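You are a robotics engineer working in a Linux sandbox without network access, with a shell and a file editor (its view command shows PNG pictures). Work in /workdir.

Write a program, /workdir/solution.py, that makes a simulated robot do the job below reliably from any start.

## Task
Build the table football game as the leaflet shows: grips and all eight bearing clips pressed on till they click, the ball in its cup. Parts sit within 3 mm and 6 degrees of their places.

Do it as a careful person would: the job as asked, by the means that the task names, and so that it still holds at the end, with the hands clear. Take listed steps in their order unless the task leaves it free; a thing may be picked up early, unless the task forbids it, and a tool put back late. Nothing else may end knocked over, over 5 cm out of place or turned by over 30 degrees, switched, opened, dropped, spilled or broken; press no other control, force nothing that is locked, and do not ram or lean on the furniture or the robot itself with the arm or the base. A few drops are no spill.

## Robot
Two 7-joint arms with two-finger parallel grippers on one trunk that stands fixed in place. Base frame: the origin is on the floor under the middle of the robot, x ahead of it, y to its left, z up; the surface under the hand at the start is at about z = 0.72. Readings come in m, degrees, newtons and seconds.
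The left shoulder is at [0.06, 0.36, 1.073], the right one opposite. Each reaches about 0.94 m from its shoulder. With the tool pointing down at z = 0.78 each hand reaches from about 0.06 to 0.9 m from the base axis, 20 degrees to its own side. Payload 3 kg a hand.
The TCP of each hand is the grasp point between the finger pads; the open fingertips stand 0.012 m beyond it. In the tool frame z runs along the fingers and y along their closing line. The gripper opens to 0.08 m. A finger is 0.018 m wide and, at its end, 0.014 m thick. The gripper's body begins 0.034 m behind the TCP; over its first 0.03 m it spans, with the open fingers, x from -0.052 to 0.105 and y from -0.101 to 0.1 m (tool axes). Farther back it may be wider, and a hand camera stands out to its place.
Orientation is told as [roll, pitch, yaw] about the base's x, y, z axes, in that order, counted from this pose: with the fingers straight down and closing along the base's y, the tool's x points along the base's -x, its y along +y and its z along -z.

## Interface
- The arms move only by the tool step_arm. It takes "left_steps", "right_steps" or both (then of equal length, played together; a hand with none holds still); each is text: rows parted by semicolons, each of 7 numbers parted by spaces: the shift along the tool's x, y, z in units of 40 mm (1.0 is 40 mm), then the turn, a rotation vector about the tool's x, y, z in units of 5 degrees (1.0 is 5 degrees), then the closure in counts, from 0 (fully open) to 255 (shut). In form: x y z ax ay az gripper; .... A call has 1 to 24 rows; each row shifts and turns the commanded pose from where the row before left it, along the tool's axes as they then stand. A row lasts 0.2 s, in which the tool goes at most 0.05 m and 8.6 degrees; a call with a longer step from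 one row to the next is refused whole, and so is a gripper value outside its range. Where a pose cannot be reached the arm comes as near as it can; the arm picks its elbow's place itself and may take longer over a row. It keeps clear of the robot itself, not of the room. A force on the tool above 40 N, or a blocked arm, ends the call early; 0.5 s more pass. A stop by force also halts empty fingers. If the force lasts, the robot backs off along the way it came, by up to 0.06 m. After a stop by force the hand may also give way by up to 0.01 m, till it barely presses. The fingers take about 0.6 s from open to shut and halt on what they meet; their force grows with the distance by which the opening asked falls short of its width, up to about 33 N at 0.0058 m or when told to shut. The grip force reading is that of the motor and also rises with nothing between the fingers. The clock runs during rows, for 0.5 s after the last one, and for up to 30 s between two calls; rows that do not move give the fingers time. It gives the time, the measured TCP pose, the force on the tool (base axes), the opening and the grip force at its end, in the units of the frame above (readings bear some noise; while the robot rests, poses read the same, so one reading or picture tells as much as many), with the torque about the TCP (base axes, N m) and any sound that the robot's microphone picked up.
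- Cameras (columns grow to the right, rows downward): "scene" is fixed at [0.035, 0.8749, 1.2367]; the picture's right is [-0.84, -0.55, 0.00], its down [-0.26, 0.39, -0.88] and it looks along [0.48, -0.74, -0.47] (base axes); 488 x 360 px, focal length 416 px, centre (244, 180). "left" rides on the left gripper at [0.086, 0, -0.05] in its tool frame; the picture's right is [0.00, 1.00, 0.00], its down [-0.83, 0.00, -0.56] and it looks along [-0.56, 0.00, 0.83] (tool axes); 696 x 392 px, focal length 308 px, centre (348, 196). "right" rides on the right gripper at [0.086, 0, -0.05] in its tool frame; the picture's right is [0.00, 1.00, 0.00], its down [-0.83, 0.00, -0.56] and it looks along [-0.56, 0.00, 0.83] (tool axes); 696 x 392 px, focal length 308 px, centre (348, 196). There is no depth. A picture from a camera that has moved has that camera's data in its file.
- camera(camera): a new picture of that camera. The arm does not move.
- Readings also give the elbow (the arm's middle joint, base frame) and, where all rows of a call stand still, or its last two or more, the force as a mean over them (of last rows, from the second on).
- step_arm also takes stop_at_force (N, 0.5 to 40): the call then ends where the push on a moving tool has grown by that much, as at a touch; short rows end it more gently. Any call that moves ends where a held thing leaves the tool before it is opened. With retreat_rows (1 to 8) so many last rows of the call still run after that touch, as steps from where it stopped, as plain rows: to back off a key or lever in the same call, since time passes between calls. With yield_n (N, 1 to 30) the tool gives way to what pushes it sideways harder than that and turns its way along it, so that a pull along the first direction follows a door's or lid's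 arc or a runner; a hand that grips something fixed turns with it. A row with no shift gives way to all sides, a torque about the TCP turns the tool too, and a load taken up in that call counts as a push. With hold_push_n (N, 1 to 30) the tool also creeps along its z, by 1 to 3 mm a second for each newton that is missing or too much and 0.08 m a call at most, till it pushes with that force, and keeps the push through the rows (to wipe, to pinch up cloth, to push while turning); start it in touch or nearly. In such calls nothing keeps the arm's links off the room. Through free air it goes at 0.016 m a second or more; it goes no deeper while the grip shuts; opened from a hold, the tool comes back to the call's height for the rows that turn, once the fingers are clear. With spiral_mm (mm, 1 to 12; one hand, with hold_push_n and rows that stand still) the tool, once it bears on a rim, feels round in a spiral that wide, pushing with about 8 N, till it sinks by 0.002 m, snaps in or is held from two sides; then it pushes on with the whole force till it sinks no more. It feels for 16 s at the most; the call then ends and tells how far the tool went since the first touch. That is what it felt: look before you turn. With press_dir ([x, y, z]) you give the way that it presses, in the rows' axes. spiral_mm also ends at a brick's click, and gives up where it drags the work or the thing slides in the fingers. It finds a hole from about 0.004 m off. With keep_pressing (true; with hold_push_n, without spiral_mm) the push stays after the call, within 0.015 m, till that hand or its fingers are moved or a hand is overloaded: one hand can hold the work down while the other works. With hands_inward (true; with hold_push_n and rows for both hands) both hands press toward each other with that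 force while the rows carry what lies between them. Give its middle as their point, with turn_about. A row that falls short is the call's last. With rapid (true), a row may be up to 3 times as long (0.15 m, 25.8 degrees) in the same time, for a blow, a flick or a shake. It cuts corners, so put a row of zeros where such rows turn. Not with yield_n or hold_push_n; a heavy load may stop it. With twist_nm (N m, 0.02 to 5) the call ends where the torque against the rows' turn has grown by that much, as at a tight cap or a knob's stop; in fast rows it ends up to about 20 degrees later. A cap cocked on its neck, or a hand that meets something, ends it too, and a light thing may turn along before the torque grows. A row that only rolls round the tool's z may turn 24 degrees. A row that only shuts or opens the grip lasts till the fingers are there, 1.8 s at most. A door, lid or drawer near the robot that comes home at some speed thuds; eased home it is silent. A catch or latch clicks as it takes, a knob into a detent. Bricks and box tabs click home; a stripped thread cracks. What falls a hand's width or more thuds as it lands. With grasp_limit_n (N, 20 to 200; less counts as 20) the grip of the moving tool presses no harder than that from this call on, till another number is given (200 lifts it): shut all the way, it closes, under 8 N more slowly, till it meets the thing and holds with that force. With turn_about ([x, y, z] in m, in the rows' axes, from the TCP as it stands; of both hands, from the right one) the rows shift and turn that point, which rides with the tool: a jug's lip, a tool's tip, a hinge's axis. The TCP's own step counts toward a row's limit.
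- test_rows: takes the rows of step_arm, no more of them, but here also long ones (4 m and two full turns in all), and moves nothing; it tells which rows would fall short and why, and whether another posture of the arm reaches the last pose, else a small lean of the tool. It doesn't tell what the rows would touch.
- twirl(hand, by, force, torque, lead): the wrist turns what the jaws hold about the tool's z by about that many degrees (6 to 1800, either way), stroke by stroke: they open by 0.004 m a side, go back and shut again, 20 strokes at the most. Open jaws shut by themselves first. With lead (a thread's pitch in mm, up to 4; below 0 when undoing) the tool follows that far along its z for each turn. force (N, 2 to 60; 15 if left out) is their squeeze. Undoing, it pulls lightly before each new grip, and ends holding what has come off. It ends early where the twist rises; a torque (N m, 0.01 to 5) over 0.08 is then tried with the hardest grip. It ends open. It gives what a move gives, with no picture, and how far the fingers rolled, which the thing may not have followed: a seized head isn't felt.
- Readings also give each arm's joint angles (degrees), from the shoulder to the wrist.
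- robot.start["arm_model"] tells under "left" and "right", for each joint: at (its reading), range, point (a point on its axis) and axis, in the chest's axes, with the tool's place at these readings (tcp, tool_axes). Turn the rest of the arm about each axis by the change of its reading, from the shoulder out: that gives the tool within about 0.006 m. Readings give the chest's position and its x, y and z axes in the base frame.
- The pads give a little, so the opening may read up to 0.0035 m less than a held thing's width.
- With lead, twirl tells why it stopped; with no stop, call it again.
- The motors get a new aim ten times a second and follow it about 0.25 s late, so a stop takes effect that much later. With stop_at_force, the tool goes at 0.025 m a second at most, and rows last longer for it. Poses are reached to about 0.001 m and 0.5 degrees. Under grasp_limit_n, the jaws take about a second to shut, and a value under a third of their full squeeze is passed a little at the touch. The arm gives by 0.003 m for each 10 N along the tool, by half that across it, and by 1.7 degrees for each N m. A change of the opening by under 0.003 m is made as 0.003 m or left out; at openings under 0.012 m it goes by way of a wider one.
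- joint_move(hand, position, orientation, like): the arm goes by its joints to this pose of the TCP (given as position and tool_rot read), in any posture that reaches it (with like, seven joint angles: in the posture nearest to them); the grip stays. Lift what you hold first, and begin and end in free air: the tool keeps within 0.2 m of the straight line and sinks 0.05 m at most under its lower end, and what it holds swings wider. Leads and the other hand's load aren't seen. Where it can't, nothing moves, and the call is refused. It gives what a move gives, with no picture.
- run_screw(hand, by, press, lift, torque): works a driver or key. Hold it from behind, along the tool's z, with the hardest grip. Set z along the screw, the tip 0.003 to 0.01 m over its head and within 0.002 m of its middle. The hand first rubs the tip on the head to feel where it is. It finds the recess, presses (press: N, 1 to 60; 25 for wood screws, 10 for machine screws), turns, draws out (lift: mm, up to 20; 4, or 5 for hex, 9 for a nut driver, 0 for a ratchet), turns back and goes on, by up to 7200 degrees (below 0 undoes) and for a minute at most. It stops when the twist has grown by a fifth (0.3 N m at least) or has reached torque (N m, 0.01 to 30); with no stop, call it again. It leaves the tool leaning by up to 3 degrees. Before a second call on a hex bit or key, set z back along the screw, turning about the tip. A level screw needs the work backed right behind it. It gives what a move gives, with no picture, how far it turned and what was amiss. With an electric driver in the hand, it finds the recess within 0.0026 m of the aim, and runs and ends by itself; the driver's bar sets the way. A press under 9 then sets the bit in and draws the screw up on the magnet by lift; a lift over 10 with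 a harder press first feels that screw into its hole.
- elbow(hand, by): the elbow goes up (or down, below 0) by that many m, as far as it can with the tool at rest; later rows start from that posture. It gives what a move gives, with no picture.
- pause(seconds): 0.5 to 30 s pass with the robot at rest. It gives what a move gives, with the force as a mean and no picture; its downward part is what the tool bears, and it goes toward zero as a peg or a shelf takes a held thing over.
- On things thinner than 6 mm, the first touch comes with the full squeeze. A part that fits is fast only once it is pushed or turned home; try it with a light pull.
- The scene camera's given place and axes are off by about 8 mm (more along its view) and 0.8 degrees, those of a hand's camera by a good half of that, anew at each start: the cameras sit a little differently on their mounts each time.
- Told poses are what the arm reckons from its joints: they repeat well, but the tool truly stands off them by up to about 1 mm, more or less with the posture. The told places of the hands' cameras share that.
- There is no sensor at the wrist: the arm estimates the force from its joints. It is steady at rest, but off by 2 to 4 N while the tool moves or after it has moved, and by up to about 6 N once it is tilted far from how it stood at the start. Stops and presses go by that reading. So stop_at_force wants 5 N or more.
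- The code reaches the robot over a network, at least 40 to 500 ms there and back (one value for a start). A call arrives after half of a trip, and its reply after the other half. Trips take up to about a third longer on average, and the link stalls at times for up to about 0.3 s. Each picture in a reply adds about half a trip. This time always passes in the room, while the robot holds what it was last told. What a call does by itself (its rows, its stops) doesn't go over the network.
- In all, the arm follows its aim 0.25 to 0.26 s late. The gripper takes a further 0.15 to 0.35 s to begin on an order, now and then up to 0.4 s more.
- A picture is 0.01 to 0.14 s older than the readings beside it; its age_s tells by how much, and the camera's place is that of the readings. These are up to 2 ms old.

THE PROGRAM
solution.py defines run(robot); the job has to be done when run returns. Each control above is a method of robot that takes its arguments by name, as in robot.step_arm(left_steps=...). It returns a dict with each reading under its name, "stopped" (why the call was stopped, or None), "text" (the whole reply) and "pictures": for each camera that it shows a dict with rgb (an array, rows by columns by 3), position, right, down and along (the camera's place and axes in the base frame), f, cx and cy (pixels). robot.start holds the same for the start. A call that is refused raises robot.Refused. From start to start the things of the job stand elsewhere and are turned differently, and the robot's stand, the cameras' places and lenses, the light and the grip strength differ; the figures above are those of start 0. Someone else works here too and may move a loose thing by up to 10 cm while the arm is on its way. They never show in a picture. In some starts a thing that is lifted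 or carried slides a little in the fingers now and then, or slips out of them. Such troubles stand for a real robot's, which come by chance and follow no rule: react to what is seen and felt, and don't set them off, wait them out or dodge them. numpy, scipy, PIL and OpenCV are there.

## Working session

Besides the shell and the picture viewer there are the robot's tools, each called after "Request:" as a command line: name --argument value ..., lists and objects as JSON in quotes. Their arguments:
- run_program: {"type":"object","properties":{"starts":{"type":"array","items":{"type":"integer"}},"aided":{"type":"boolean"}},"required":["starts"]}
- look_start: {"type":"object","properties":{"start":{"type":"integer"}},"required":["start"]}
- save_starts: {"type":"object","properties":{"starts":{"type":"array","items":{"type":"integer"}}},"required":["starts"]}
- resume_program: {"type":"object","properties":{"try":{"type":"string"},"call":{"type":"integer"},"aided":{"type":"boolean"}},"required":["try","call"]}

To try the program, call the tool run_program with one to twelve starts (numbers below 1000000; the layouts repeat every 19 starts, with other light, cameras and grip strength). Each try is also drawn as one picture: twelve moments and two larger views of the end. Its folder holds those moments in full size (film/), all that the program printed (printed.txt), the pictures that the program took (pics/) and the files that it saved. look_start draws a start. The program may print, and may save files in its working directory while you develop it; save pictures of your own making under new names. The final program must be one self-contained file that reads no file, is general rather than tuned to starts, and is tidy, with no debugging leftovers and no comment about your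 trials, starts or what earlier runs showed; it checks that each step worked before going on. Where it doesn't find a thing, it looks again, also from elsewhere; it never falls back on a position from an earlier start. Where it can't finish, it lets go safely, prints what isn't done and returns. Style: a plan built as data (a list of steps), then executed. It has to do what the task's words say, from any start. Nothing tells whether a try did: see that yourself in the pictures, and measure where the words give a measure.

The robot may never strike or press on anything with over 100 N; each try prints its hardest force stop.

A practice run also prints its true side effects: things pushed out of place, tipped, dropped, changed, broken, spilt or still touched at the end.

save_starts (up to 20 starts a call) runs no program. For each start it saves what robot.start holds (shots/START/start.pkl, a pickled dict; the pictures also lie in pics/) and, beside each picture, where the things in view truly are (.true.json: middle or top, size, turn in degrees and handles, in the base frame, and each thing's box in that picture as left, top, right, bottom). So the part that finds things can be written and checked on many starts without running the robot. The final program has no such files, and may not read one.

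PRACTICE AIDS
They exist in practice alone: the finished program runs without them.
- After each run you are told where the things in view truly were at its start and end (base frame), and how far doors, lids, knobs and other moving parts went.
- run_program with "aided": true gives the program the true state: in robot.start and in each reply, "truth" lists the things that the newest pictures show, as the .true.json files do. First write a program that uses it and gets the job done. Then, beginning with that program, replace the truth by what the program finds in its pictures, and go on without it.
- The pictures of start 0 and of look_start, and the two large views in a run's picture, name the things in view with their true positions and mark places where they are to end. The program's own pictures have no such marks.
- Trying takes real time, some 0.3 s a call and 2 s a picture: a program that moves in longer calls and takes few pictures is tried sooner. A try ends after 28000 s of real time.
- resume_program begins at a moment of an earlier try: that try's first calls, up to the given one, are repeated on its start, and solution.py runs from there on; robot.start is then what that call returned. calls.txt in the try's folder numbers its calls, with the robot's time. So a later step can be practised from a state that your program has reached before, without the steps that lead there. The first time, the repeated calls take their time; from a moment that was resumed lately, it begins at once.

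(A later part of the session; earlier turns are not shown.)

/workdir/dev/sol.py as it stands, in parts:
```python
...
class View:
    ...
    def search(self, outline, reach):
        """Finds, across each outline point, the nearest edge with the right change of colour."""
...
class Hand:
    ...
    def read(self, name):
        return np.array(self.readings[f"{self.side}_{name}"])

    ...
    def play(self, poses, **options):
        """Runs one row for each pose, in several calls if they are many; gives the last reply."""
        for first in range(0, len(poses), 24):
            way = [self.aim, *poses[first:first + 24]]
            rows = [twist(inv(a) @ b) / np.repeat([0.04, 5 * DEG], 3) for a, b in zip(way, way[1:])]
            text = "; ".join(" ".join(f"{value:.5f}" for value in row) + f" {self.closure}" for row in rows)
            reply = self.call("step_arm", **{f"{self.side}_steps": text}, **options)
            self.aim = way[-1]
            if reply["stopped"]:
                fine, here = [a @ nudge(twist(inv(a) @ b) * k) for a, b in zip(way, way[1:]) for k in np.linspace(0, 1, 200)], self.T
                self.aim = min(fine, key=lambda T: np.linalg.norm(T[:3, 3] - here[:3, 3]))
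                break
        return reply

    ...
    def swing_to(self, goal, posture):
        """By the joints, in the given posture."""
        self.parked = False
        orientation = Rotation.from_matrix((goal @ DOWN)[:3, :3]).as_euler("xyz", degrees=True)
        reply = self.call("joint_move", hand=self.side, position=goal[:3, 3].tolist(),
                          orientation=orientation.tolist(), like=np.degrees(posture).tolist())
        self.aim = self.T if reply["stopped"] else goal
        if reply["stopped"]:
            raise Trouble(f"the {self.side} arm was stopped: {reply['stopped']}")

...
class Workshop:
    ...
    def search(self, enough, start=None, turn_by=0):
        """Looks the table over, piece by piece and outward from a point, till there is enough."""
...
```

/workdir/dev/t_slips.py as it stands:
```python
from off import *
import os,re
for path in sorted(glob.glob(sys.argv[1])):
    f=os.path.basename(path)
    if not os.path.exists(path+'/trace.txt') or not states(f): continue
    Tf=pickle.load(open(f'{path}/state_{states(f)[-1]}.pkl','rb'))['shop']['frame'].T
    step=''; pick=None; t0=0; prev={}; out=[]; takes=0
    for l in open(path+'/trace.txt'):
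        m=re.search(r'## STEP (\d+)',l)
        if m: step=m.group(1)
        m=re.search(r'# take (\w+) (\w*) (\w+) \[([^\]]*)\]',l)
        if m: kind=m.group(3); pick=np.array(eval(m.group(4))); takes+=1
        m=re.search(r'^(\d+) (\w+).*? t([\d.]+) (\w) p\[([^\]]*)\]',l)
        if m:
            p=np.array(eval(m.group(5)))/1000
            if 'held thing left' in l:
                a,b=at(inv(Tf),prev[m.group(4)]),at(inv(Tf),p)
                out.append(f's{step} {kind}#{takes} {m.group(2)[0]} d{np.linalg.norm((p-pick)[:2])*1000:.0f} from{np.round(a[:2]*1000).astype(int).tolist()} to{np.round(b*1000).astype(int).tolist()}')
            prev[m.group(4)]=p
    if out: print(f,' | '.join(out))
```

```bash
cd /workdir; cat dev/off.py dev/harness.py; sed -n 66,209p dev/parts/b_models.py
```

```text
import sys,pickle,glob,time; sys.path.insert(0,'/workdir/dev')
from sol import *
from mont import mont
np.set_printoptions(precision=3,suppress=True,linewidth=200)
def survey(s): return pickle.load(open(glob.glob(f'/workdir/runs/00[89]_start{s}/log.pkl')[0],'rb'))
def tcp(r,side): return pose(r[side+'_position'])@turn('xyz',*r[side+'_tool_rot'])@DOWN
def view_of(e,fix=np.eye(4)):
    side,r,p,t=e
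    return View(p,fix,[(fingers_model(r[side+'_grip_width']),tcp(r,side))])
def draw(view, things, scale=2, creases=True, gamma=0.8):
    im = (255 * (view.image[:, :, ::-1] / 255.) ** gamma).astype(np.uint8)
    im = cv2.resize(im, None, fx=scale, fy=scale, interpolation=cv2.INTER_CUBIC)
    for k, (shape, T) in enumerate(things):
        o = view.outline(shape, T, things[:k] + things[k + 1:], spacing=2.5, creases=creases)
        for uv, p in zip(o.pixels, o.paints):
            cv2.circle(im, tuple(int(v) for v in ((uv + 0.5) * scale - 0.5) * 16), 10, (0, 255, 255) if p[0] != p[1] else (255, 0, 255), -1, cv2.LINE_AA, 4)
    return im
def showmaps(v):
    im=np.full(v.image.shape,110.)
    for n,c in dict(red=(0,0,255),blue=(255,60,0),green=(0,200,0),wood=(60,170,220),black=(0,0,0),white=(255,255,255)).items():
        im+=v.colours[n][...,None]*(np.array(c)-110.)
    im[v.covered(v.hand)]*=0.6
    return np.clip(im,0,255).astype(np.uint8)
def residuals(view,shape,T,others,scale=2,reach=4,creases=False):
    im = (255 * (view.image[:, :, ::-1] / 255.) ** 0.8).astype(np.uint8)
    im = cv2.resize(im, None, fx=scale, fy=scale, interpolation=cv2.INTER_CUBIC)
    o=view.search(view.outline(shape,T,others,creases=creases),reach)
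    for uv,n,d,s in zip(o.pixels,o.normals,o.offsets,o.strength):
        P=lambda p: tuple(int(v) for v in ((p + 0.5) * scale - 0.5) * 16)
        c=(255,0,255) if s<6 else (0,255,0) if abs(d)<0.6 else (0,255,255) if abs(d)<1.2 else (0,0,255)
        cv2.circle(im,P(uv),14,c,-1,cv2.LINE_AA,4)
        if s>=6 and abs(d)>0.6: cv2.line(im,P(uv),P(uv+n*d*4),c,1,cv2.LINE_AA,4)
    return im
def recall(folder,n,state):
    """(shop, hand, view) for camera call n of a recorded run; state = (folder,n) of a saved state"""
    import harness,sol
    st=pickle.load(open(glob.glob(f'/workdir/runs/{state[0]}*/state_{state[1]}.pkl')[0],'rb'))
    L=harness.load(glob.glob(f'/workdir/runs/{folder}')[0])
    last=max(int(l.split()[0]) for l in open(glob.glob(f'/workdir/runs/{folder}/trace.txt')[0]) if l[0].isdigit())
    k=len(L)-1-(last-n)
    class R: start=dict(st['readings']); Refused=Exception
    shop=Workshop(R); shop.__dict__.update(st['shop'])
    for h,d in zip(shop.hands,st['hands']): h.__dict__.update(d)
    for name,a,r in L[1:k+1]:
        if isinstance(r,dict): shop.readings.update({x:y for x,y in r.items() if x!='pictures'})
    name,a,r=L[k]; hand=shop.hands[a['camera']=='right']
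    return shop,hand,hand.view(harness.unpack(r)['pictures'][hand.side])
def states(folder):
    return sorted(int(f.split('_')[-1][:-4]) for f in glob.glob(glob.glob(f'/workdir/runs/{folder}')[0]+'/state_*.pkl'))
_L={}
def shop_at(folder,n,cls=None):
    """Builder with the last state saved before call n, readings up to n; plus hand and view if n is a camera call"""
    import harness,sol
    path=glob.glob(f'/workdir/runs/{folder}')[0]
    k0=max([k for k in states(folder) if k<=n] or [states(folder)[0]])
    st=pickle.load(open(f'{path}/state_{k0}.pkl','rb'))
    if path not in _L: _L[path]=harness.load(path)
    L=_L[path]
    last=max(int(l.split()[0]) for l in open(path+'/trace.txt') if l[0].isdigit())
    k=len(L)-1-(last-n)
    class R: start=dict(st['readings']); Refused=Exception
    shop=(cls or Builder)(R); shop.__dict__.update(st['shop'])
    for h,d in zip(shop.hands,st['hands']): h.__dict__.update(d)
    for name,a,r in L[1:k+1]:
        if isinstance(r,dict): shop.readings.update({x:y for x,y in r.items() if x!='pictures'})
    name,a,r=L[k]
    if name!='camera': return shop,None,None
    hand=shop.hands[a['camera']=='right']
    return shop,hand,hand.view(harness.unpack(r)['pictures'][hand.side])
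def cams(folder):
    return [int(l.split()[0]) for l in open(glob.glob(f'/workdir/runs/{folder}/trace.txt')[0]) if l[0].isdigit() and l.split()[1]=='camera']
def wire(im,view,pts,color=(0,255,255),scale=1):
    pts=np.array(pts); P=np.vstack([np.linspace(a,b,40) for a,b in zip(pts,np.roll(pts,-1,0))])
    uv,d=view.project(P)
    for p in uv[d>0.03]: cv2.circle(im,tuple(int(x) for x in np.clip((p+.5)*scale,-1e4,1e4)),1,color,-1)
"""dev only: records calls and replies; replays a recording up to a call for resume_program"""
import pickle,time,os,json,numpy as np,cv2
KNOWN={'stopped','text','t','pictures','truth'}
class Rec:
    def __init__(s,robot):
        s.robot=robot; s.start=robot.start; s.Refused=robot.Refused; s.n=0; s.log=[]; s.f=open('trace.txt','w'); s.keep(('start',{},robot.start))
    def keep(s,e):
        name,a,r=e
        if isinstance(r,dict):
            r=dict(r); r['pictures']={k:dict(p,rgb=cv2.imencode('.png',p['rgb'])[1]) for k,p in (r.get('pictures') or {}).items() if k!='scene' or name!='start'}
        with open('rec.pkl','ab') as f: pickle.dump((name,a,r),f)
    def note(s,*a):
        print(*a,file=s.f,flush=True)
    def __getattr__(s,name):
        def call(**a):
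            s.n+=1
            try: r=getattr(s.robot,name)(**a)
            except s.Refused as e:
                s.keep((name,a,str(e))); s.note(s.n,name,'REFUSED',e); raise
            s.keep((name,a,r))
            if name!='camera':
                sides=[h for h in('left','right') if h+'_steps' in a or a.get('hand')==h] or ['left','right']
                opt={k:v for k,v in a.items() if not k.endswith('steps') and k not in('hand','position','orientation','like')}
                s.note(s.n,name,opt or '','t%.1f'%r['t'],*[f"{h[0]} p{np.round(np.array(r[h+'_position'])*1000,1).tolist()} r{r[h+'_tool_rot']} F{r[h+'_contact_force']} w{r[h+'_grip_width']*1000:.1f}" for h in sides],r.get('stopped') or '',*[f'{k}={v}' for k,v in r.items() if k not in KNOWN and not k.startswith(('left','right','chest'))])
            else: s.note(s.n,'camera',a['camera'])
            return r
        return call
def load(folder):
    out=[]
    with open(folder+'/rec.pkl','rb') as f:
        while True:
            try: name,a,r=pickle.load(f)
            except EOFError: return out
            out.append((name,a,r))
def unpack(r):
    return dict(r,pictures={k:dict(p,rgb=cv2.imdecode(p['rgb'],1)) for k,p in r['pictures'].items()})
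class End(BaseException): pass
class Replay:
    """feeds the recorded replies up to call `upto`, then goes live (or raises End)"""
    def __init__(s,folder,upto=None,live=None):
        s.log=load(folder); s.n=0; s.upto=len(s.log)-1 if upto is None else upto; s.live=live; s.start=unpack(s.log[0][2])
        s.Refused=live.Refused if live else type('Refused',(Exception,),{})
    def __getattr__(s,name):
        def call(**a):
            s.n+=1
            if s.n>s.upto:
                if s.live is None: raise End()
                return getattr(s.live,name)(**a)
            nm,b,r=s.log[s.n]
            if nm!=name: print('REPLAY DIVERGED at',s.n,nm,name); raise End()
            if isinstance(r,str): raise s.Refused(r)
            return unpack(r)
        return call
def attach(sol,rec):
    import off
    def log(*a): rec.note('   #',*[np.round(x,4 if np.abs(x).max()<1.2 else 2).tolist() if isinstance(x,np.ndarray) else (round(x,4) if isinstance(x,float) else x) for x in a])
    def show(view,things,name): cv2.imwrite(f'v{rec.count():03d}_{name}.jpg',off.draw(view,things,scale=2,creases=False)[::-1,::-1])
    sol.log,sol.show=log,show
class Quiet:
    pass
def start(robot,sol,folder=None,upto=None):
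    rep=Replay(folder,upto,robot) if folder else None
    rec=Rec(rep or robot); rec.count=lambda: rec.n
    attach(sol,rec); return rec

def save(shop,rec,extra=None):
    st=dict(shop={k:v for k,v in shop.__dict__.items() if k not in('hands','readings','robot','last_trip','bad_trips','fetch')},
            readings={k:v for k,v in shop.readings.items() if k!='pictures'},
            hands=[{k:v for k,v in h.__dict__.items() if k not in('robot','readings','chain')} for h in shop.hands],extra=extra)
    pickle.dump(st,open(f'state_{rec.n}.pkl','wb')); rec.note('   @ state',rec.n)
def restore(robot,sol,folder,n,cls=None):
    import glob
    folder=glob.glob(f'/workdir/runs/{folder}')[0]
    st=pickle.load(open(f'{folder}/state_{n}.pkl','rb'))
    rec=start(robot,sol); rec.n=n; rec.start=dict(st['readings'],pictures={})
    shop=(cls or sol.Workshop)(rec); shop.__dict__.update(st['shop'])
    for h,d in zip(shop.hands,st['hands']): h.__dict__.update(d)
    return shop,rec,st['extra']


SLOTS = {("keeper", "red"): -100, ("striker", "blue"): -34, ("striker", "red"): 34, ("keeper", "blue"): 100}
MEN = {"keeper": (0,), "striker": (-33, 33)}
WALL, WALL_TOP, ROD_LEVEL, CAP_END, BARE_END = 91, 77.6, 61.5, -123, 149


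def frame_model():
    """x runs to the blue end, y to the wall with the cup, z up from the table."""
    solids = [box(-173, 173, -97, 97, 0, 12.7, "wood"), drum(2, WALL_TOP, 86, 12.4, "black", (0, WALL), 20)]
    floor = [box(-135.3, 135.3, -85, 85, 12.7, 15.7, "green")]
    angles = np.linspace(0, 2 * np.pi, 41)
    circle = 28.2 * np.c_[np.cos(angles), np.sin(angles)]
    lines = [((0, -80.9), (0, 80.9)), *zip(circle[:-1], circle[1:])]
    for y in (-1, 1):
        solids.append(box(-147, 147, y * 85.03, y * 97.03, 12.7, 58.5, "wood"))
        for half, low, high in ((3.64, 58.5, 66.7), (7.17, 66.7, WALL_TOP)):
            cuts = [-147, *(slot + k * half for slot in SLOTS.values() for k in (-1, 1)), 147]
            solids += [box(a, b, y * 85.03, y * 97.03, low, high, "wood") for a, b in zip(cuts[::2], cuts[1::2])]
        lines.append(((-132.9, y * 80.9), (132.9, y * 80.9)))
    for x, team in ((-1, "red"), (1, "blue")):
        solids.append(box(x * 169.6, x * 173, -29.8, 29.8, 12.7, 20.4, team))
        floor.append(box(x * 91, x * 131.8, -45.8, 45.8, 15.7, 15.72, team))
        lines.append(((x * 89.9, -46.9), (x * 89.9, 46.9)))
        for y in (-1, 1):
            solids += [box(x * 135.3, x * 147, y * 29.8, y * 85, 12.7, 65.4, team),
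                       box(x * 147, x * 173, y * 29.8, y * 33.5, 12.7, 20.4, team)]
            lines += [((x * 89.9, y * 46.9), (x * 132.9, y * 46.9)), ((x * 132.9, y * 50), (x * 132.9, y * 80.9))]
    return Shape(solids, floor, [[(*end, 15.75) for end in line] for line in lines])


RACK_SLOTS = np.array([shift(x * MM, 0, 55.1 * MM) for x in (-30, 30)])


def rack_model():
    return Shape([box(-50, 50, -100, 100, 0, 4.3, "wood"),
                  *(box(-50, 50, y * 83.4, y * 93, 4.3, 52, "wood") for y in (-1, 1)),
                  *(box(a, b, y * 83.4, y * 93, 52, 59, "wood")
                    for y in (-1, 1) for a, b in ((-50, -33.6), (-26.4, 26.4), (33.6, 50)))])


def rod_model(men, team):
    """y runs along the axis to the bare end, z to the men's heads."""
    solids = [drum(1, CAP_END + 6.7, BARE_END, 3, "shiny", sides=12), drum(1, CAP_END, CAP_END + 6.7, 5, "black"),
              *(drum(1, y - 5, y + 5, 6.8, "black") for y in (-58.2, 58.2))]
    for y in men:
        solids += [box(-5.4, 5.4, y - 8.6, y + 8.6, -12, 9.5, team), box(-2.4, 2.4, y - 3.8, y + 3.8, -35.3, -21.6, team),
                   box(-4.3, 4.3, y - 6.3, y + 6.3, -21.6, -12, "white"), box(-3.4, 3.4, y - 6.2, y + 6.2, -43, -35.3, "black"),
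                   drum(2, 9.5, 16.5, 5.3, "white", (0, y), 10), drum(2, 16.5, 20, 5.3, "white", (0, y), 10, 2)]
    return Shape(solids, middle=np.zeros(3))


def goal_model(team):
    """The mouth faces +x."""
    return Shape([box(-16.5, 13.8, -28.8, 28.8, 44, 47.6, team), box(-16.5, -13.7, -26.1, 26.1, 0, 44, team),
                  *(box(-16.5, 12.7, y * 26.1, y * 28.8, 0, 44, team) for y in (-1, 1)),
                  *(box(12.7, 16.5, y * 25, y * 28.8, 0, 44, "shiny") for y in (-1, 1)),
                  box(13.8, 16.3, -26, 26, 44, 47.6, "white")])


def clip_model():
    """x runs along the wall that it straddles."""
    return Shape([box(-13, 13, -9.4, 9.4, 11, 17, "black"), box(-6.75, 6.75, -6.2, 6.2, 0, 11, "black"),
                  Solid(rectangle(-13, 13, -9.4, 9.4, 17), rectangle(-12, 12, -8.4, 8.4, 18), "black"),
                  *(box(-13, 13, y * 6.6, y * 9.4, 0, 11, "black") for y in (-1, 1))])


def grip_model(team):
    """The bore opens toward -y."""
    return Shape([drum(1, -28, 24, 10, team, sides=8), drum(1, 24, 28, 10, team, sides=8, end_radius=8)])


def ball_model():
    angles = np.radians(np.linspace(-80, 80, 9))
    heights, radii = 10.05 * np.sin(angles), 10.05 * np.cos(angles)
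    return Shape([drum(2, heights[k], heights[k + 1], radii[k], "white", end_radius=radii[k + 1]) for k in range(8)])


def leaflet_model():
    """A board that leans back from its lower edge, in strips for the height map."""
    return Shape([Solid(rectangle(0.5 * w, 0.5 * w + 20, -213, 213, 0), rectangle(0.5 * w, 0.5 * w + 20, -213, 213, 0.866 * w + 9), "white")
                  for w in range(0, 307, 10)])


@cache
def model(kind, team=""):
    if kind in MEN:
        return rod_model(MEN[kind], team)
    if kind == "ring":
        return Shape([drum(2, 0, 8.4, 12.4, "black", sides=20)])
    if team:
        return {"goal": goal_model, "grip": grip_model}[kind](team)
    return {"frame": frame_model, "rack": rack_model, "clip": clip_model, "ball": ball_model,
            "leaflet": leaflet_model}[kind]()


def fingers_model(opening):
    """A generous hull of the fingers, in the tool frame."""
    inner = opening / MM / 2
    return Shape([Solid(rectangle(-10, 10, y * inner, y * (inner + 17), 13),
                        rectangle(-14, 14, y * inner, y * (inner + 36), -40), "black") for y in (-1, 1)])


@dataclass(eq=False)
class Thing:
    """score tells how well it fits the pictures, lead how strongly they speak against its being turned end for end."""
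    kind: str
    team: str
    T: np.ndarray
    score: float = 0.0
    lead: float = 0.0

    @property
    def name(self):
        return self.kind, self.team

    @property
    def shape(self):
        return model(self.kind, self.team)

    @property
    def middle(self):
        return at(self.T, self.shape.middle)

    @property
    def rest(self):
        """The index in RESTS of the side that it lies on."""
        return int(np.argmax([rest[2, :3] @ self.T[2, :3] for rest in RESTS]))

    @property
    def upright(self):
        """Whether it lies the way up in which it is built in."""
        return self.T[2, 2] > 0.8

    def flat(self):
        """Its pose if it lay flat on the table."""
        rest = RESTS[self.rest]
        return self.shape.resting(turn("z", heading(self.T @ inv(rest))) @ rest, self.middle)


def scene_of(things):
    return [(thing.shape, thing.T) for thing in things]
```

```bash
cd /workdir; export OMP_NUM_THREADS=1 OPENBLAS_NUM_THREADS=1; timeout 500 python dev/t_slips.py 'runs/02[1-7]*' 2>&1 | cut -c1-260
```

```text
021_start12 s1 clip#2 j d38 from[154, -176] to[118, -185, 172]
021_start14 s2 goal#4 s d331 from[-158, 1] to[-158, 1, 99]
021_start6 s9 clip#11 j d87 from[-127, 254] to[-103, 169, 150] | s14 clip#17 j d137 from[11, -466] to[26, -329, 151]
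022_start0 s1 clip#3 j d65 from[171, 182] to[106, 185, 336] | s3 goal#5 s d8 from[-117, 295] to[-117, 295, 142] | s3 goal#8 j d29 from[-105, 256] to[-113, 277, 148]
022_start14 s3 goal#14 j d62 from[65, 168] to[2, 158, 142]
022_start18 s3 goal#12 s d41 from[-87, -360] to[-86, -360, 150]
025_start107 s1 clip#7 j d480 from[25, -180] to[-38, 297, 152] | s1 clip#10 s d8 from[118, -353] to[118, -354, 111] | s1 clip#12 s d71 from[114, -356] to[115, -356, 33] | s18 grip#28 j d107 from[120, 308] to[90, 203, 149]
026_start114 s1 clip#3 j d364 from[-12, -173] to[-189, 146, 150] | s3 goal#9 s d10 from[-118, 293] to[-118, 293, 139]
026_start116 s1 clip#3 s d145 from[-67, -289] to[-67, -289, 61]
026_start118 s2 goal#5 j d208 from[-48, -183] to[-159, -7, 175] | s3 goal#11 j d421 from[-236, 159] to[160, 0, 176] | s17 grip#27 j d50 from[-108, -256] to[-101, -204, 150] | s17 grip#29 j d12 from[-124, -292] to[-139, -287, 152]
027_start125 s3 goal#8 s d8 from[79, -314] to[79, -314, 141]
```

```bash
cd /workdir; cat > dev/t_land.py <<'E'
import glob,re,sys,os,numpy as np
for path in sorted(glob.glob(sys.argv[1])):
    if not os.path.exists(path+'/trace.txt'): continue
    L=open(path+'/trace.txt').read().split('\n')
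    for i,l in enumerate(L):
        m=re.search(r'# take (\w+) (\w*) (\w+) \[([^\]]*)\]',l)
        if m: kind=m.group(3)
        if 'held thing left' in l and l[0].isdigit():
            m=re.search(r'^(\d+) (\w+).*? t([\d.]+) (\w) p\[([^\]]*)\] r(\[[^\]]*\]).* w([\d.]+)',l); p=np.array(eval(m.group(5)))
            land=None
            for l2 in L[i+1:]:
                a=re.search(r"# examined \('%s'.*-> \[([^\]]*)\] (\d)"%kind,l2)
                if a: land=np.array(eval(a.group(1)))*1000; rest=a.group(2); break
                if '## STEP' in l2: break
            print(os.path.basename(path),m.group(1),m.group(2)[0],kind,p.round(),m.group(6),'w',m.group(7),'land',None if land is None else ((land-p)[:2].round(),rest))
E
python dev/t_land.py 'runs/02[1-7]*'
```

```text
021_start12 107 j clip [334. 217. 892.] [-0.1, 9.7, -47.8] w 0.0 land None
021_start14 109 s goal [448. -80. 819.] [0.1, -0.2, -0.6] w 4.6 land None
021_start6 295 j clip [494. 240. 870.] [0.3, 0.3, -34.6] w 0.0 land None
021_start6 479 j clip [ 617. -260.  870.] [-0.2, 0.1, 49.1] w 0.0 land None
022_start0 102 j clip [ 607.  223. 1056.] [-0.4, -0.4, -13.4] w 0.0 land (array([-20., -74.]), '1')
022_start0 177 s goal [386. 338. 862.] [0.0, -0.2, -119.2] w 47.5 land (array([ 23., -13.]), '2')
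022_start0 287 j goal [390. 320. 868.] [-0.4, 24.3, -124.7] w 0.0 land (array([58., 23.]), '3')
022_start14 390 j goal [610.  76. 862.] [0.2, -0.1, 148.1] w 26.2 land None
022_start18 518 s goal [ 551. -339.  870.] [0.1, -26.0, -45.7] w 0.0 land (array([ 46., 123.]), '4')
025_start107 154 j clip [ 477. -268.  872.] [-0.1, 0.3, -3.2] w 0.0 land (array([-72., 100.]), '5')
025_start107 279 s clip [333. 386. 831.] [0.1, 19.9, 45.1] w 0.0 land (array([ 3., -1.]), '3')
025_start107 346 s clip [337. 388. 753.] [-0.2, 47.0, 44.6] w 0.0 land (array([-4., -4.]), '0')
025_start107 781 j grip [ 351. -172.  869.] [0.0, 0.0, 112.8] w 0.0 land (array([-18.,  42.]), '0')
026_start114 100 j clip [311. 190. 870.] [0.2, 0.0, 0.5] w 0.0 land (array([-15.,  40.]), '1')
026_start114 292 s goal [385. 335. 858.] [0.0, -0.1, -119.6] w 44.1 land (array([-3., 12.]), '0')
026_start116 88 s clip [ 480. -310.  781.] [0.0, -15.0, 135.1] w 0.0 land (array([-36.,   2.]), '1')
026_start118 126 j goal [406.  -4. 895.] [0.1, 0.0, -1.3] w 9.6 land (array([-75.,  46.]), '5')
026_start118 313 j goal [725. -12. 896.] [0.2, 0.2, -2.5] w 23.2 land (array([ 58., -38.]), '0')
026_start118 1005 j grip [ 454. -204.  870.] [0.1, 0.3, 78.8] w 0.0 land (array([-1., 11.]), '2')
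026_start118 1069 j grip [ 413. -285.  872.] [0.0, 7.7, 60.4] w 0.0 land (array([ 19., 120.]), '0')
027_start125 259 s goal [528. 275. 861.] [-0.1, -0.1, 164.4] w 0.0 land None
```

```bash
cd /workdir; grep -n "TROUBLE" runs/027_start135/trace.txt | cut -c1-200 | head; n=$(grep -n "TROUBLE" runs/027_start135/trace.txt | head -1 | cut -d: -f1); grep -n "## STEP 9" runs/027_start135/trace.txt; awk '/## STEP 9 /{f=1} f{print; c++} c>60{exit}' runs/027_start135/trace.txt | sed 's/step_arm/s/; s/joint_move/J/; s/, /,/g' | cut -c1-170
```

```text
454:   # TROUBLE press clip on the red keeper rod at the cup's wall the clip does not go in
507:   # TROUBLE press clip on the red keeper rod at the cup's wall TEST DROP clip
661:   # TROUBLE press clip on the red keeper rod at the cup's wall the clip does not go in
785:   # TROUBLE press clip on the red keeper rod at the cup's wall the clip does not go in
1067:   # TROUBLE press clip on the red keeper rod at the wall without the cup TEST DROP clip
1222:   # TROUBLE press clip on the blue keeper rod at the wall without the cup there is no room to take the clip
1234:   # TROUBLE press clip on the blue keeper rod at the wall without the cup there is no room to take the clip
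1264:   # TROUBLE press clip on the blue keeper rod at the wall without the cup there is no room to take the clip
1293:   # TROUBLE press clip on the blue keeper rod at the wall without the cup there is no room to take the clip
1307:   # TROUBLE press clip on the blue keeper rod at the wall without the cup there is no room to take the clip
367:   ## STEP 9 press clip on the red keeper rod at the cup's wall cpu53 real635
   ## STEP 9 press clip on the red keeper rod at the cup's wall cpu53 real635
   # take left  clip [0.4741,0.345,0.72] grasp [-0.0,0.0,16.0] 0.0 0.0
270 s  t448.6 l p[664.4,-11.1,870.6] r[0.0,0.0,-92.7] F[2.5,1.2,1.5] w79.9 
271 J  t452.6 l p[473.6,345.0,870.1] r[0.3,0.0,81.5] F[2.1,0.3,-0.6] w79.9 
272 s  t454.1 l p[474.5,345.0,827.0] r[0.3,0.0,81.4] F[0.6,0.5,1.1] w79.9 
273 camera left
   # inspect clip 0.74 0 [-0.78,-0.11,-0.0,0.0,0.0,23.5]
274 s  t455.7 l p[474.0,344.6,827.0] r[0.3,0.0,82.8] F[0.2,0.4,-0.5] w30.4 
275 s {'stop_at_force': 8} t459.9 l p[474.1,344.2,736.2] r[0.3,0.0,82.8] F[0.3,-0.6,1.0] w30.4 
276 s  t461.1 l p[474.1,344.2,736.2] r[0.3,0.0,82.8] F[0.2,-0.6,1.3] w18.5 
277 camera left
   # load clip [0.71,0.58,0.71,0.37,0.27] 71 w18.5 [1.28,-0.63,-0.0] true[-0.1,-1.2,0.0] tilt0
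278 s  t462.5 l p[473.3,344.8,830.8] r[0.1,0.0,82.8] F[1.2,-0.4,-0.3] w18.5 
279 s  t463.3 l p[473.8,344.2,869.7] r[0.1,0.0,82.8] F[1.8,1.3,0.1] w18.5 
280 J  t465.3 l p[468.5,65.9,869.8] r[0.2,0.1,-2.8] F[-1.7,1.5,-0.1] w18.5 
281 s  t466.5 l p[468.1,66.8,832.8] r[0.0,0.1,-2.7] F[1.8,0.7,0.1] w18.5 
282 camera left
   # load clip [0.9,0.9,0.9,0.41,0.26] 66 w18.5 [-0.4979,-1.1121,0.0001] true[-1.1,0.2,-0.6] tilt0
   # frame 0.92 818 [0.1784,-0.3836,-0.3299,-0.6352,0.2655,-0.7508]
283 s {'stop_at_force': 6} t468.4 l p[467.9,66.7,819.2] r[0.0,0.1,-2.7] F[1.6,0.7,0.1] w18.4 
284 s {'stop_at_force': 6} t470.2 l p[469.0,66.4,812.9] r[0.0,0.1,-2.7] F[0.9,0.2,-1.5] w18.4 stopped in row 6 (left hand): the force on the tool changed by as much as wa
   # enter (0,0) h10.5 [0.3839,-0.1561]
285 s  t471.1 l p[468.5,67.3,818.8] r[0.0,0.1,-2.6] F[0.3,0.7,-2.9] w18.4 
286 s {'stop_at_force': 6} t471.9 l p[468.6,67.2,818.8] r[0.0,0.1,-2.7] F[0.4,0.8,-2.8] w18.4 
287 s {'stop_at_force': 6} t473.9 l p[468.9,66.7,809.3] r[0.0,0.1,-2.7] F[1.8,0.8,-0.6] w18.4 stopped in row 7 (left hand): the force on the tool changed by as much as wa
   # enter (0,0.9) h6.9 [0.2707,0.1411]
288 s  t474.8 l p[468.5,67.3,816.8] r[0.1,0.1,-2.6] F[0.1,0.6,-2.2] w18.4 
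289 s {'stop_at_force': 6} t475.6 l p[468.4,65.5,817.2] r[0.0,0.1,-2.7] F[0.1,0.6,-1.2] w18.4 
290 s {'stop_at_force': 6} t477.1 l p[468.9,66.0,813.4] r[0.0,0.1,-2.7] F[-0.4,2.0,-0.3] w18.4 stopped in row 5 (left hand): the force on the tool changed by as much as w
   # enter (0,-0.9) h11.0 [0.3028,-0.5607]
291 s  t477.9 l p[468.4,66.0,817.2] r[0.0,0.1,-2.6] F[0.1,1.9,-0.6] w18.4 
292 s {'stop_at_force': 6} t478.7 l p[470.5,65.9,817.3] r[0.0,0.1,-2.6] F[0.7,1.5,-1.3] w18.4 
293 s {'stop_at_force': 6} t480.1 l p[470.3,66.1,813.3] r[0.0,0.1,-2.6] F[0.7,0.8,0.1] w18.4 stopped in row 4 (left hand): the force on the tool changed by as much as was
   # enter (1.5,0) h10.9 [1.7,-0.39]
294 s  t480.9 l p[470.0,66.3,817.0] r[0.0,0.1,-2.6] F[-0.8,1.0,0.7] w18.4 
295 s {'stop_at_force': 6} t481.7 l p[467.1,66.6,817.4] r[0.0,0.0,-2.7] F[-0.2,-0.1,-0.5] w18.4 
296 s {'stop_at_force': 6} t483.3 l p[467.3,66.2,814.1] r[0.0,0.1,-2.7] F[1.4,-0.2,-0.7] w18.4 stopped in row 5 (left hand): the force on the tool changed by as much as w
   # enter (-1.5,0) h11.7 [-1.31,-0.44]
297 s  t484.1 l p[467.7,66.3,817.1] r[0.0,0.1,-2.6] F[2.7,0.2,-2.0] w18.4 
298 s {'stop_at_force': 6} t484.9 l p[470.1,66.8,817.2] r[0.0,0.1,-2.6] F[2.4,0.9,-1.2] w18.4 
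299 s {'stop_at_force': 6} t486.4 l p[470.0,66.7,813.0] r[0.0,0.0,-2.6] F[-0.4,-0.5,-1.1] w18.4 stopped in row 5 (left hand): the force on the tool changed by as much as 
   # enter (1.5,0.9) h10.6 [1.4,0.19]
300 s  t487.3 l p[470.5,67.7,816.5] r[0.1,0.1,-2.6] F[1.4,-0.2,0.4] w18.4 
301 s {'stop_at_force': 6} t488.0 l p[470.7,65.5,817.0] r[0.0,0.1,-2.6] F[0.2,1.0,0.2] w18.4 
302 s {'stop_at_force': 6} t489.5 l p[470.6,65.6,813.8] r[0.0,0.1,-2.6] F[0.9,0.8,-0.2] w18.4 stopped in row 4 (left hand): the force on the tool changed by as much as wa
   # enter (1.5,-0.9) h11.4 [2.02,-0.88]
303 s  t490.4 l p[470.4,65.7,816.5] r[0.0,0.1,-2.6] F[0.1,1.0,0.2] w18.4 
304 s {'stop_at_force': 6} t491.1 l p[467.2,67.8,817.3] r[0.0,0.0,-2.6] F[1.0,0.2,0.0] w18.4 
305 s {'stop_at_force': 6} t492.6 l p[467.4,67.3,814.1] r[0.0,0.1,-2.6] F[0.4,1.3,1.3] w18.4 stopped in row 4 (left hand): the force on the tool changed by as much as was
   # enter (-1.5,0.9) h11.7 [-1.26,0.67]
306 s  t493.4 l p[467.1,67.4,817.5] r[0.0,0.1,-2.6] F[0.6,0.1,-2.1] w18.4 
307 s {'stop_at_force': 6} t494.2 l p[466.9,66.0,817.5] r[0.0,0.1,-2.7] F[0.0,1.5,-1.3] w18.4 
308 s {'stop_at_force': 6} t495.6 l p[467.1,65.7,814.0] r[0.0,0.1,-2.6] F[1.2,0.6,0.0] w18.4 stopped in row 4 (left hand): the force on the tool changed by as much as was
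   # enter (-1.5,-0.9) h11.6 [-1.48,-0.95]
309 s  t496.4 l p[467.3,65.9,817.0] r[0.0,0.1,-2.6] F[1.7,0.1,0.1] w18.4 
310 s {'stop_at_force': 6} t498.0 l p[468.8,68.5,816.8] r[0.0,0.1,-2.6] F[-0.1,0.9,-0.1] w18.4 
311 s {'stop_at_force': 6} t499.4 l p[470.0,68.6,814.1] r[0.0,0.1,-2.6] F[-0.5,1.8,-0.6] w18.4 stopped in row 5 (left hand): the force on the tool changed by as much as w
   # enter (0,1.8) h11.7 [1.28,2.09]
312 s  t501.1 l p[468.5,68.3,817.4] r[0.0,0.1,-2.7] F[0.6,0.3,-0.9] w18.4 
313 s {'stop_at_force': 6} t501.8 l p[468.8,64.8,817.4] r[0.0,0.1,-2.7] F[0.8,2.0,-0.9] w18.4 
314 s {'stop_at_force': 6} t503.3 l p[469.6,64.5,814.1] r[0.0,0.1,-2.7] F[1.2,0.6,-0.7] w18.4 stopped in row 5 (left hand): the force on the tool changed by as much as wa
```

```bash
cd /workdir; awk '/## STEP 9 /{f=1} /## STEP 12 /{exit} f' runs/027_start135/trace.txt | grep -E "# (enter|load|frame|take|TROUBLE|pressed)|STEP" | cut -c1-130; python - <<'E'
import glob,re,collections
cnt=collections.Counter(); first=[]
for path in sorted(glob.glob('/workdir/runs/02[5-7]*')):
    try: L=open(path+'/trace.txt').read().split('\n')
    except: continue
    step=None; n=0; per=[]
    for l in L:
        m=re.search(r'## STEP (\d+)',l)
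        if m:
            if step is not None and 9<=step<=16: cnt[n]+=1; per.append(n)
            step=int(m.group(1)); n=0
        if '# enter' in l: n+=1
    print(path[-12:],per)
print(sorted(cnt.items()))
E
```

```text
   ## STEP 9 press clip on the red keeper rod at the cup's wall cpu53 real635
   # take left  clip [0.4741, 0.345, 0.72] grasp [-0.0, 0.0, 16.0] 0.0 0.0
   # load clip [0.71, 0.58, 0.71, 0.37, 0.27] 71 w18.5 [1.28, -0.63, -0.0] true[-0.1, -1.2, 0.0] tilt0
   # load clip [0.9, 0.9, 0.9, 0.41, 0.26] 66 w18.5 [-0.4979, -1.1121, 0.0001] true[-1.1, 0.2, -0.6] tilt0
   # frame 0.92 818 [0.1784, -0.3836, -0.3299, -0.6352, 0.2655, -0.7508]
   # enter (0, 0) h10.5 [0.3839, -0.1561]
   # enter (0, 0.9) h6.9 [0.2707, 0.1411]
   # enter (0, -0.9) h11.0 [0.3028, -0.5607]
   # enter (1.5, 0) h10.9 [1.7, -0.39]
   # enter (-1.5, 0) h11.7 [-1.31, -0.44]
   # enter (1.5, 0.9) h10.6 [1.4, 0.19]
   # enter (1.5, -0.9) h11.4 [2.02, -0.88]
   # enter (-1.5, 0.9) h11.7 [-1.26, 0.67]
   # enter (-1.5, -0.9) h11.6 [-1.48, -0.95]
   # enter (0, 1.8) h11.7 [1.28, 2.09]
   # enter (0, -1.8) h11.7 [1.07, -2.03]
   # enter (2.9, 0) h11.6 [3.5, -0.41]
   # enter (-2.9, 0) h11.4 [-2.53, 0.01]
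   # enter (1.5, 1.8) h11.7 [1.99, 1.92]
   # enter (1.5, -1.8) h11.5 [1.66, -1.8]
   # enter (-1.5, 1.8) h11.7 [-1.49, 1.26]
   # enter (-1.5, -1.8) h11.4 [-1.63, -1.95]
   # TROUBLE press clip on the red keeper rod at the cup's wall the clip does not go in
   # take left  clip [0.4577, 0.3107, 0.72] grasp [-0.0, 0.0, 16.0] 0.0 0.0
   # load clip [0.66, 0.66, 0.66, 0.34, 0.16] 66 w18.4 [1.0161, -0.4634, -0.0] true[1.4, 0.2, -0.0] tilt0
   # TROUBLE press clip on the red keeper rod at the cup's wall TEST DROP clip
   # take left  clip [0.4687, 0.136, 0.7294] grasp [1.01, -8.45, 8.8] 1.24 11.0
   # load clip [0.49, 0.45, 0.24, 0.25, 0.19] 44 w17.2 [0.5, 1.43, 0.0] true[-0.8, 0.3, 0.6] tilt90
   # take left  clip [0.4602, 0.3104, 0.72] grasp [-0.0, 0.0, 16.0] 0.0 0.0
   # load clip [0.31, 0.32, 0.27, 0.26, 0.26] 59 w17.0 [0.1449, 0.0528, 0.0] true[0.4, 0.5, 1.0] tilt90
   # load clip [0.34, 0.33, 0.18, 0.27, 0.27] 57 w17.0 [0.04, 1.42, -0.0] true[-0.1, 0.2, 1.1] tilt90
   # frame 0.98 754 [-0.77, 0.85, 0.05, 0.9, 0.52, -1.46]
   # enter (0, 0) h11.2 [0.0748, 0.62]
   # enter (0, 0.9) h11.0 [-0.3541, 1.1999]
   # enter (0, -0.9) h11.1 [-0.2857, -0.1985]
   # enter (1.5, 0) h11.0 [1.0784, 0.5692]
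   # enter (-1.5, 0) h11.2 [-1.62, 0.44]
   # enter (1.5, 0.9) h11.0 [1.37, 0.78]
   # enter (1.5, -0.9) h11.1 [0.9373, -0.6392]
   # enter (-1.5, 0.9) h11.0 [-1.6, 0.54]
   # enter (-1.5, -0.9) h10.9 [-2.07, -0.49]
   # enter (0, 1.8) h10.9 [-0.27, 1.6]
   # enter (0, -1.8) h10.8 [-0.01, -1.79]
   # enter (2.9, 0) h10.8 [2.8, 0.25]
   # enter (-2.9, 0) h10.6 [-3.17, -0.04]
   # enter (1.5, 1.8) h10.7 [1.59, 2.3]
   # enter (1.5, -1.8) h10.9 [0.88, -1.44]
   # enter (-1.5, 1.8) h10.5 [-1.33, 1.15]
   # enter (-1.5, -1.8) h10.7 [-1.72, -1.67]
   # TROUBLE press clip on the red keeper rod at the cup's wall the clip does not go in
   # take right  clip [0.4599, 0.3114, 0.72] grasp [-0.0, 0.0, 16.0] 0.0 0.0
   # load clip [0.24, 0.24, 0.24, 0.23, 0.23] 58 w16.9 [-0.3334, -0.0413, -0.0] true[-1.0, -0.3, 1.0] tilt90
   # load clip [0.34, 0.34, 0.35, 0.24, 0.24] 58 w16.9 [0.0196, 0.0641, -0.0] true[-1.0, 0.6, 0.8] tilt90
   # frame 0.86 875 [1.14, -0.21, -0.51, -1.37, 0.94, 1.47]
   # enter (0, 0) h12.1 [0.5319, 0.2954]
   # enter (0, 0.9) h12.0 [-0.12, 1.47]
   # enter (0, -0.9) h12.0 [0.6651, -0.399]
   # enter (1.5, 0) h12.0 [2.21, 0.78]
   # enter (-1.5, 0) h11.7 [-1.29, 0.71]
   # enter (1.5, 0.9) h11.8 [1.43, 1.84]
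   # enter (1.5, -0.9) h11.8 [1.75, 0.05]
   # enter (-1.5, 0.9) h11.8 [-1.33, 1.51]
   # enter (-1.5, -0.9) h11.9 [-1.46, 0.0]
   # enter (0, 1.8) h11.7 [-0.15, 2.07]
   # enter (0, -1.8) h11.8 [-0.4003, -1.1501]
   # enter (2.9, 0) h11.7 [3.63, 0.34]
   # enter (-2.9, 0) h11.7 [-2.56, 0.15]
   # enter (1.5, 1.8) h11.6 [1.34, 2.24]
   # enter (1.5, -1.8) h11.8 [2.01, -1.24]
   # enter (-1.5, 1.8) h11.6 [-1.46, 2.1]
   # enter (-1.5, -1.8) h11.7 [-1.19, -1.29]
   # TROUBLE press clip on the red keeper rod at the cup's wall the clip does not go in
   # take left  clip [0.4113, 0.1448, 0.7294] grasp [0.0, 6.1, 9.0] 0.0 0.0
   # load clip [0.84, 0.85, 0.84, 0.26, 0.23] 43 w17.0 [-0.0844, -0.5183, 0.0001] true[0.8, -0.7, 0.6] tilt90
   # take left  clip [0.4834, 0.3434, 0.7294] grasp [-0.0, 9.1, 16.32] 2.74 0.0
   # load clip [0.75, 0.05, 0.75, 0.67, 0.23] 41 w25.4 [-0.22, -1.56, 0.0] true[-0.2, -0.2, 0.6] tilt90
   # take left  clip [0.5705, 0.2815, 0.72] grasp [0.0, -0.0, 16.0] 0.0 0.0
   # load clip [0.72, 0.72, 0.72, 0.32, 0.19] 60 w18.4 [-0.2165, -0.5014, -0.0] true[0.9, -1.9, 0.0] tilt0
   # load clip [0.53, 0.77, 0.32, 0.18, 0.16] 49 w18.4 [0.84, 1.33, -0.0] true[1.3, -0.4, 0.3] tilt0
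   # frame 0.92 865 [-1.03, 0.01, -0.27, -0.74, 0.7, -1.42]
   # enter (0, 0) h2.5 [0.0807, 0.3019]
   # pressed True 18N 1.4mm
   ## STEP 10 press clip on the blue striker rod at the cup's wall cpu121 real1820
   # take left  clip [0.5305, 0.3794, 0.72] grasp [-0.0, 0.0, 16.0] 0.0 0.0
   # load clip [0.67, 0.67, 0.49, 0.2, 0.18] 68 w18.4 [1.29, 1.05, -0.0] 
   # load clip [0.68, 0.68, 0.6, 0.39, 0.18] 64 w18.4 [-0.3956, -0.0178, -0.0] 
   # frame 0.96 434 [0.2359, 0.3362, -0.0313, 0.079, -0.1836, 0.0436]
   # enter (0, 0) h1.8 [-0.0067, -0.4495]
   # pressed True 18N 1.2mm
   ## STEP 11 press clip on the red striker rod at the cup's wall cpu122 real1873
   # take left  clip [0.8207, 0.2908, 0.72] grasp [0.0, -0.0, 16.0] 0.0 0.0
   # load clip [0.78, 0.78, 0.78, 0.24, 0.26] 71 w18.4 [-1.0352, -0.2523, 0.0001] true[-0.4, -0.4, 0.0] tilt0
   # load clip [0.65, 0.72, 0.65, 0.18, 0.2] 58 w18.4 [1.58, 0.53, -0.0] true[0.5, 0.2, -0.5] tilt0
   # frame 0.96 805 [-0.1602, -0.0093, -0.0681, 1.0189, -0.4894, -0.9821]
   # enter (0, 0) h2.1 [-0.7342, 0.3819]
   # pressed True 18N 1.2mm
025_start100 [1, 1, 1, 1, 4, 1, 5, 2]
025_start101 [1, 1, 1, 1, 1, 1, 1, 5]
025_start102 [5, 1, 4, 1, 5, 1, 3, 2]
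025_start103 [4, 1, 7, 4, 5, 1, 1, 1]
025_start104 [1, 5, 1, 1, 3, 1, 1, 1]
025_start105 [1, 3, 3, 4, 1, 1, 1, 2]
025_start106 [1, 1, 1, 1, 3, 1, 1, 1]
025_start107 [1, 1, 1, 1, 4, 5, 1, 1]
025_start108 [3, 5, 12, 5, 1, 1, 1, 1]
025_start109 [4, 1, 1, 1, 3, 1, 1, 1]
025_start110 [1, 1, 12, 1, 1, 1, 2, 1]
025_start111 [1, 4, 1, 1, 3, 1, 1, 1]
026_start112 [4, 1, 2, 1, 5, 1, 1, 1]
026_start113 [4, 5, 13, 1, 1, 5, 1, 5]
026_start114 [1, 1, 1, 1, 1, 1, 1, 1]
026_start115 [5, 1, 1, 1, 1, 1, 1, 8]
026_start116 [1, 1, 1, 4, 1, 1, 1, 1]
026_start117 [3, 1, 1, 1, 1, 1, 1, 5]
026_start118 [7, 1, 1, 4, 1, 1, 1, 5]
026_start119 [4, 1, 4, 2, 4, 1, 1, 1]
026_start120 [1, 1, 1, 1, 1, 1, 17, 5]
026_start121 [8, 8, 1, 5, 1, 1, 1, 1]
026_start122 [4, 1, 7, 1, 1, 2, 1, 5]
026_start123 [1, 5, 1, 5, 1, 1, 1, 5]
027_start124 [1, 1, 1, 1, 1, 1, 1, 4]
027_start125 []
027_start126 [1, 2, 1, 1, 5, 2, 1, 1]
027_start127 [1, 1, 5, 2, 4, 5, 1, 1]
027_start128 [7, 2, 2, 1, 6, 1, 2, 1]
027_start129 [1, 1, 4, 4, 1, 2, 1, 4]
027_start130 [1, 3, 1, 1, 3, 1, 2, 1]
027_start131 [1, 1, 1, 1, 3, 1, 1, 5]
027_start132 [4, 1, 8, 1, 3, 5, 1, 1]
027_start133 [2, 1, 1, 1, 1, 1, 2, 1]
027_start134 [5, 1, 1, 5, 5, 1, 4, 1]
027_start135 [52, 1, 1, 4, 5, 4, 1]
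[(1, 179), (2, 17), (3, 13), (4, 25), (5, 31), (6, 1), (7, 4), (8, 4), (12, 2), (13, 1), (17, 1), (52, 1)]
```

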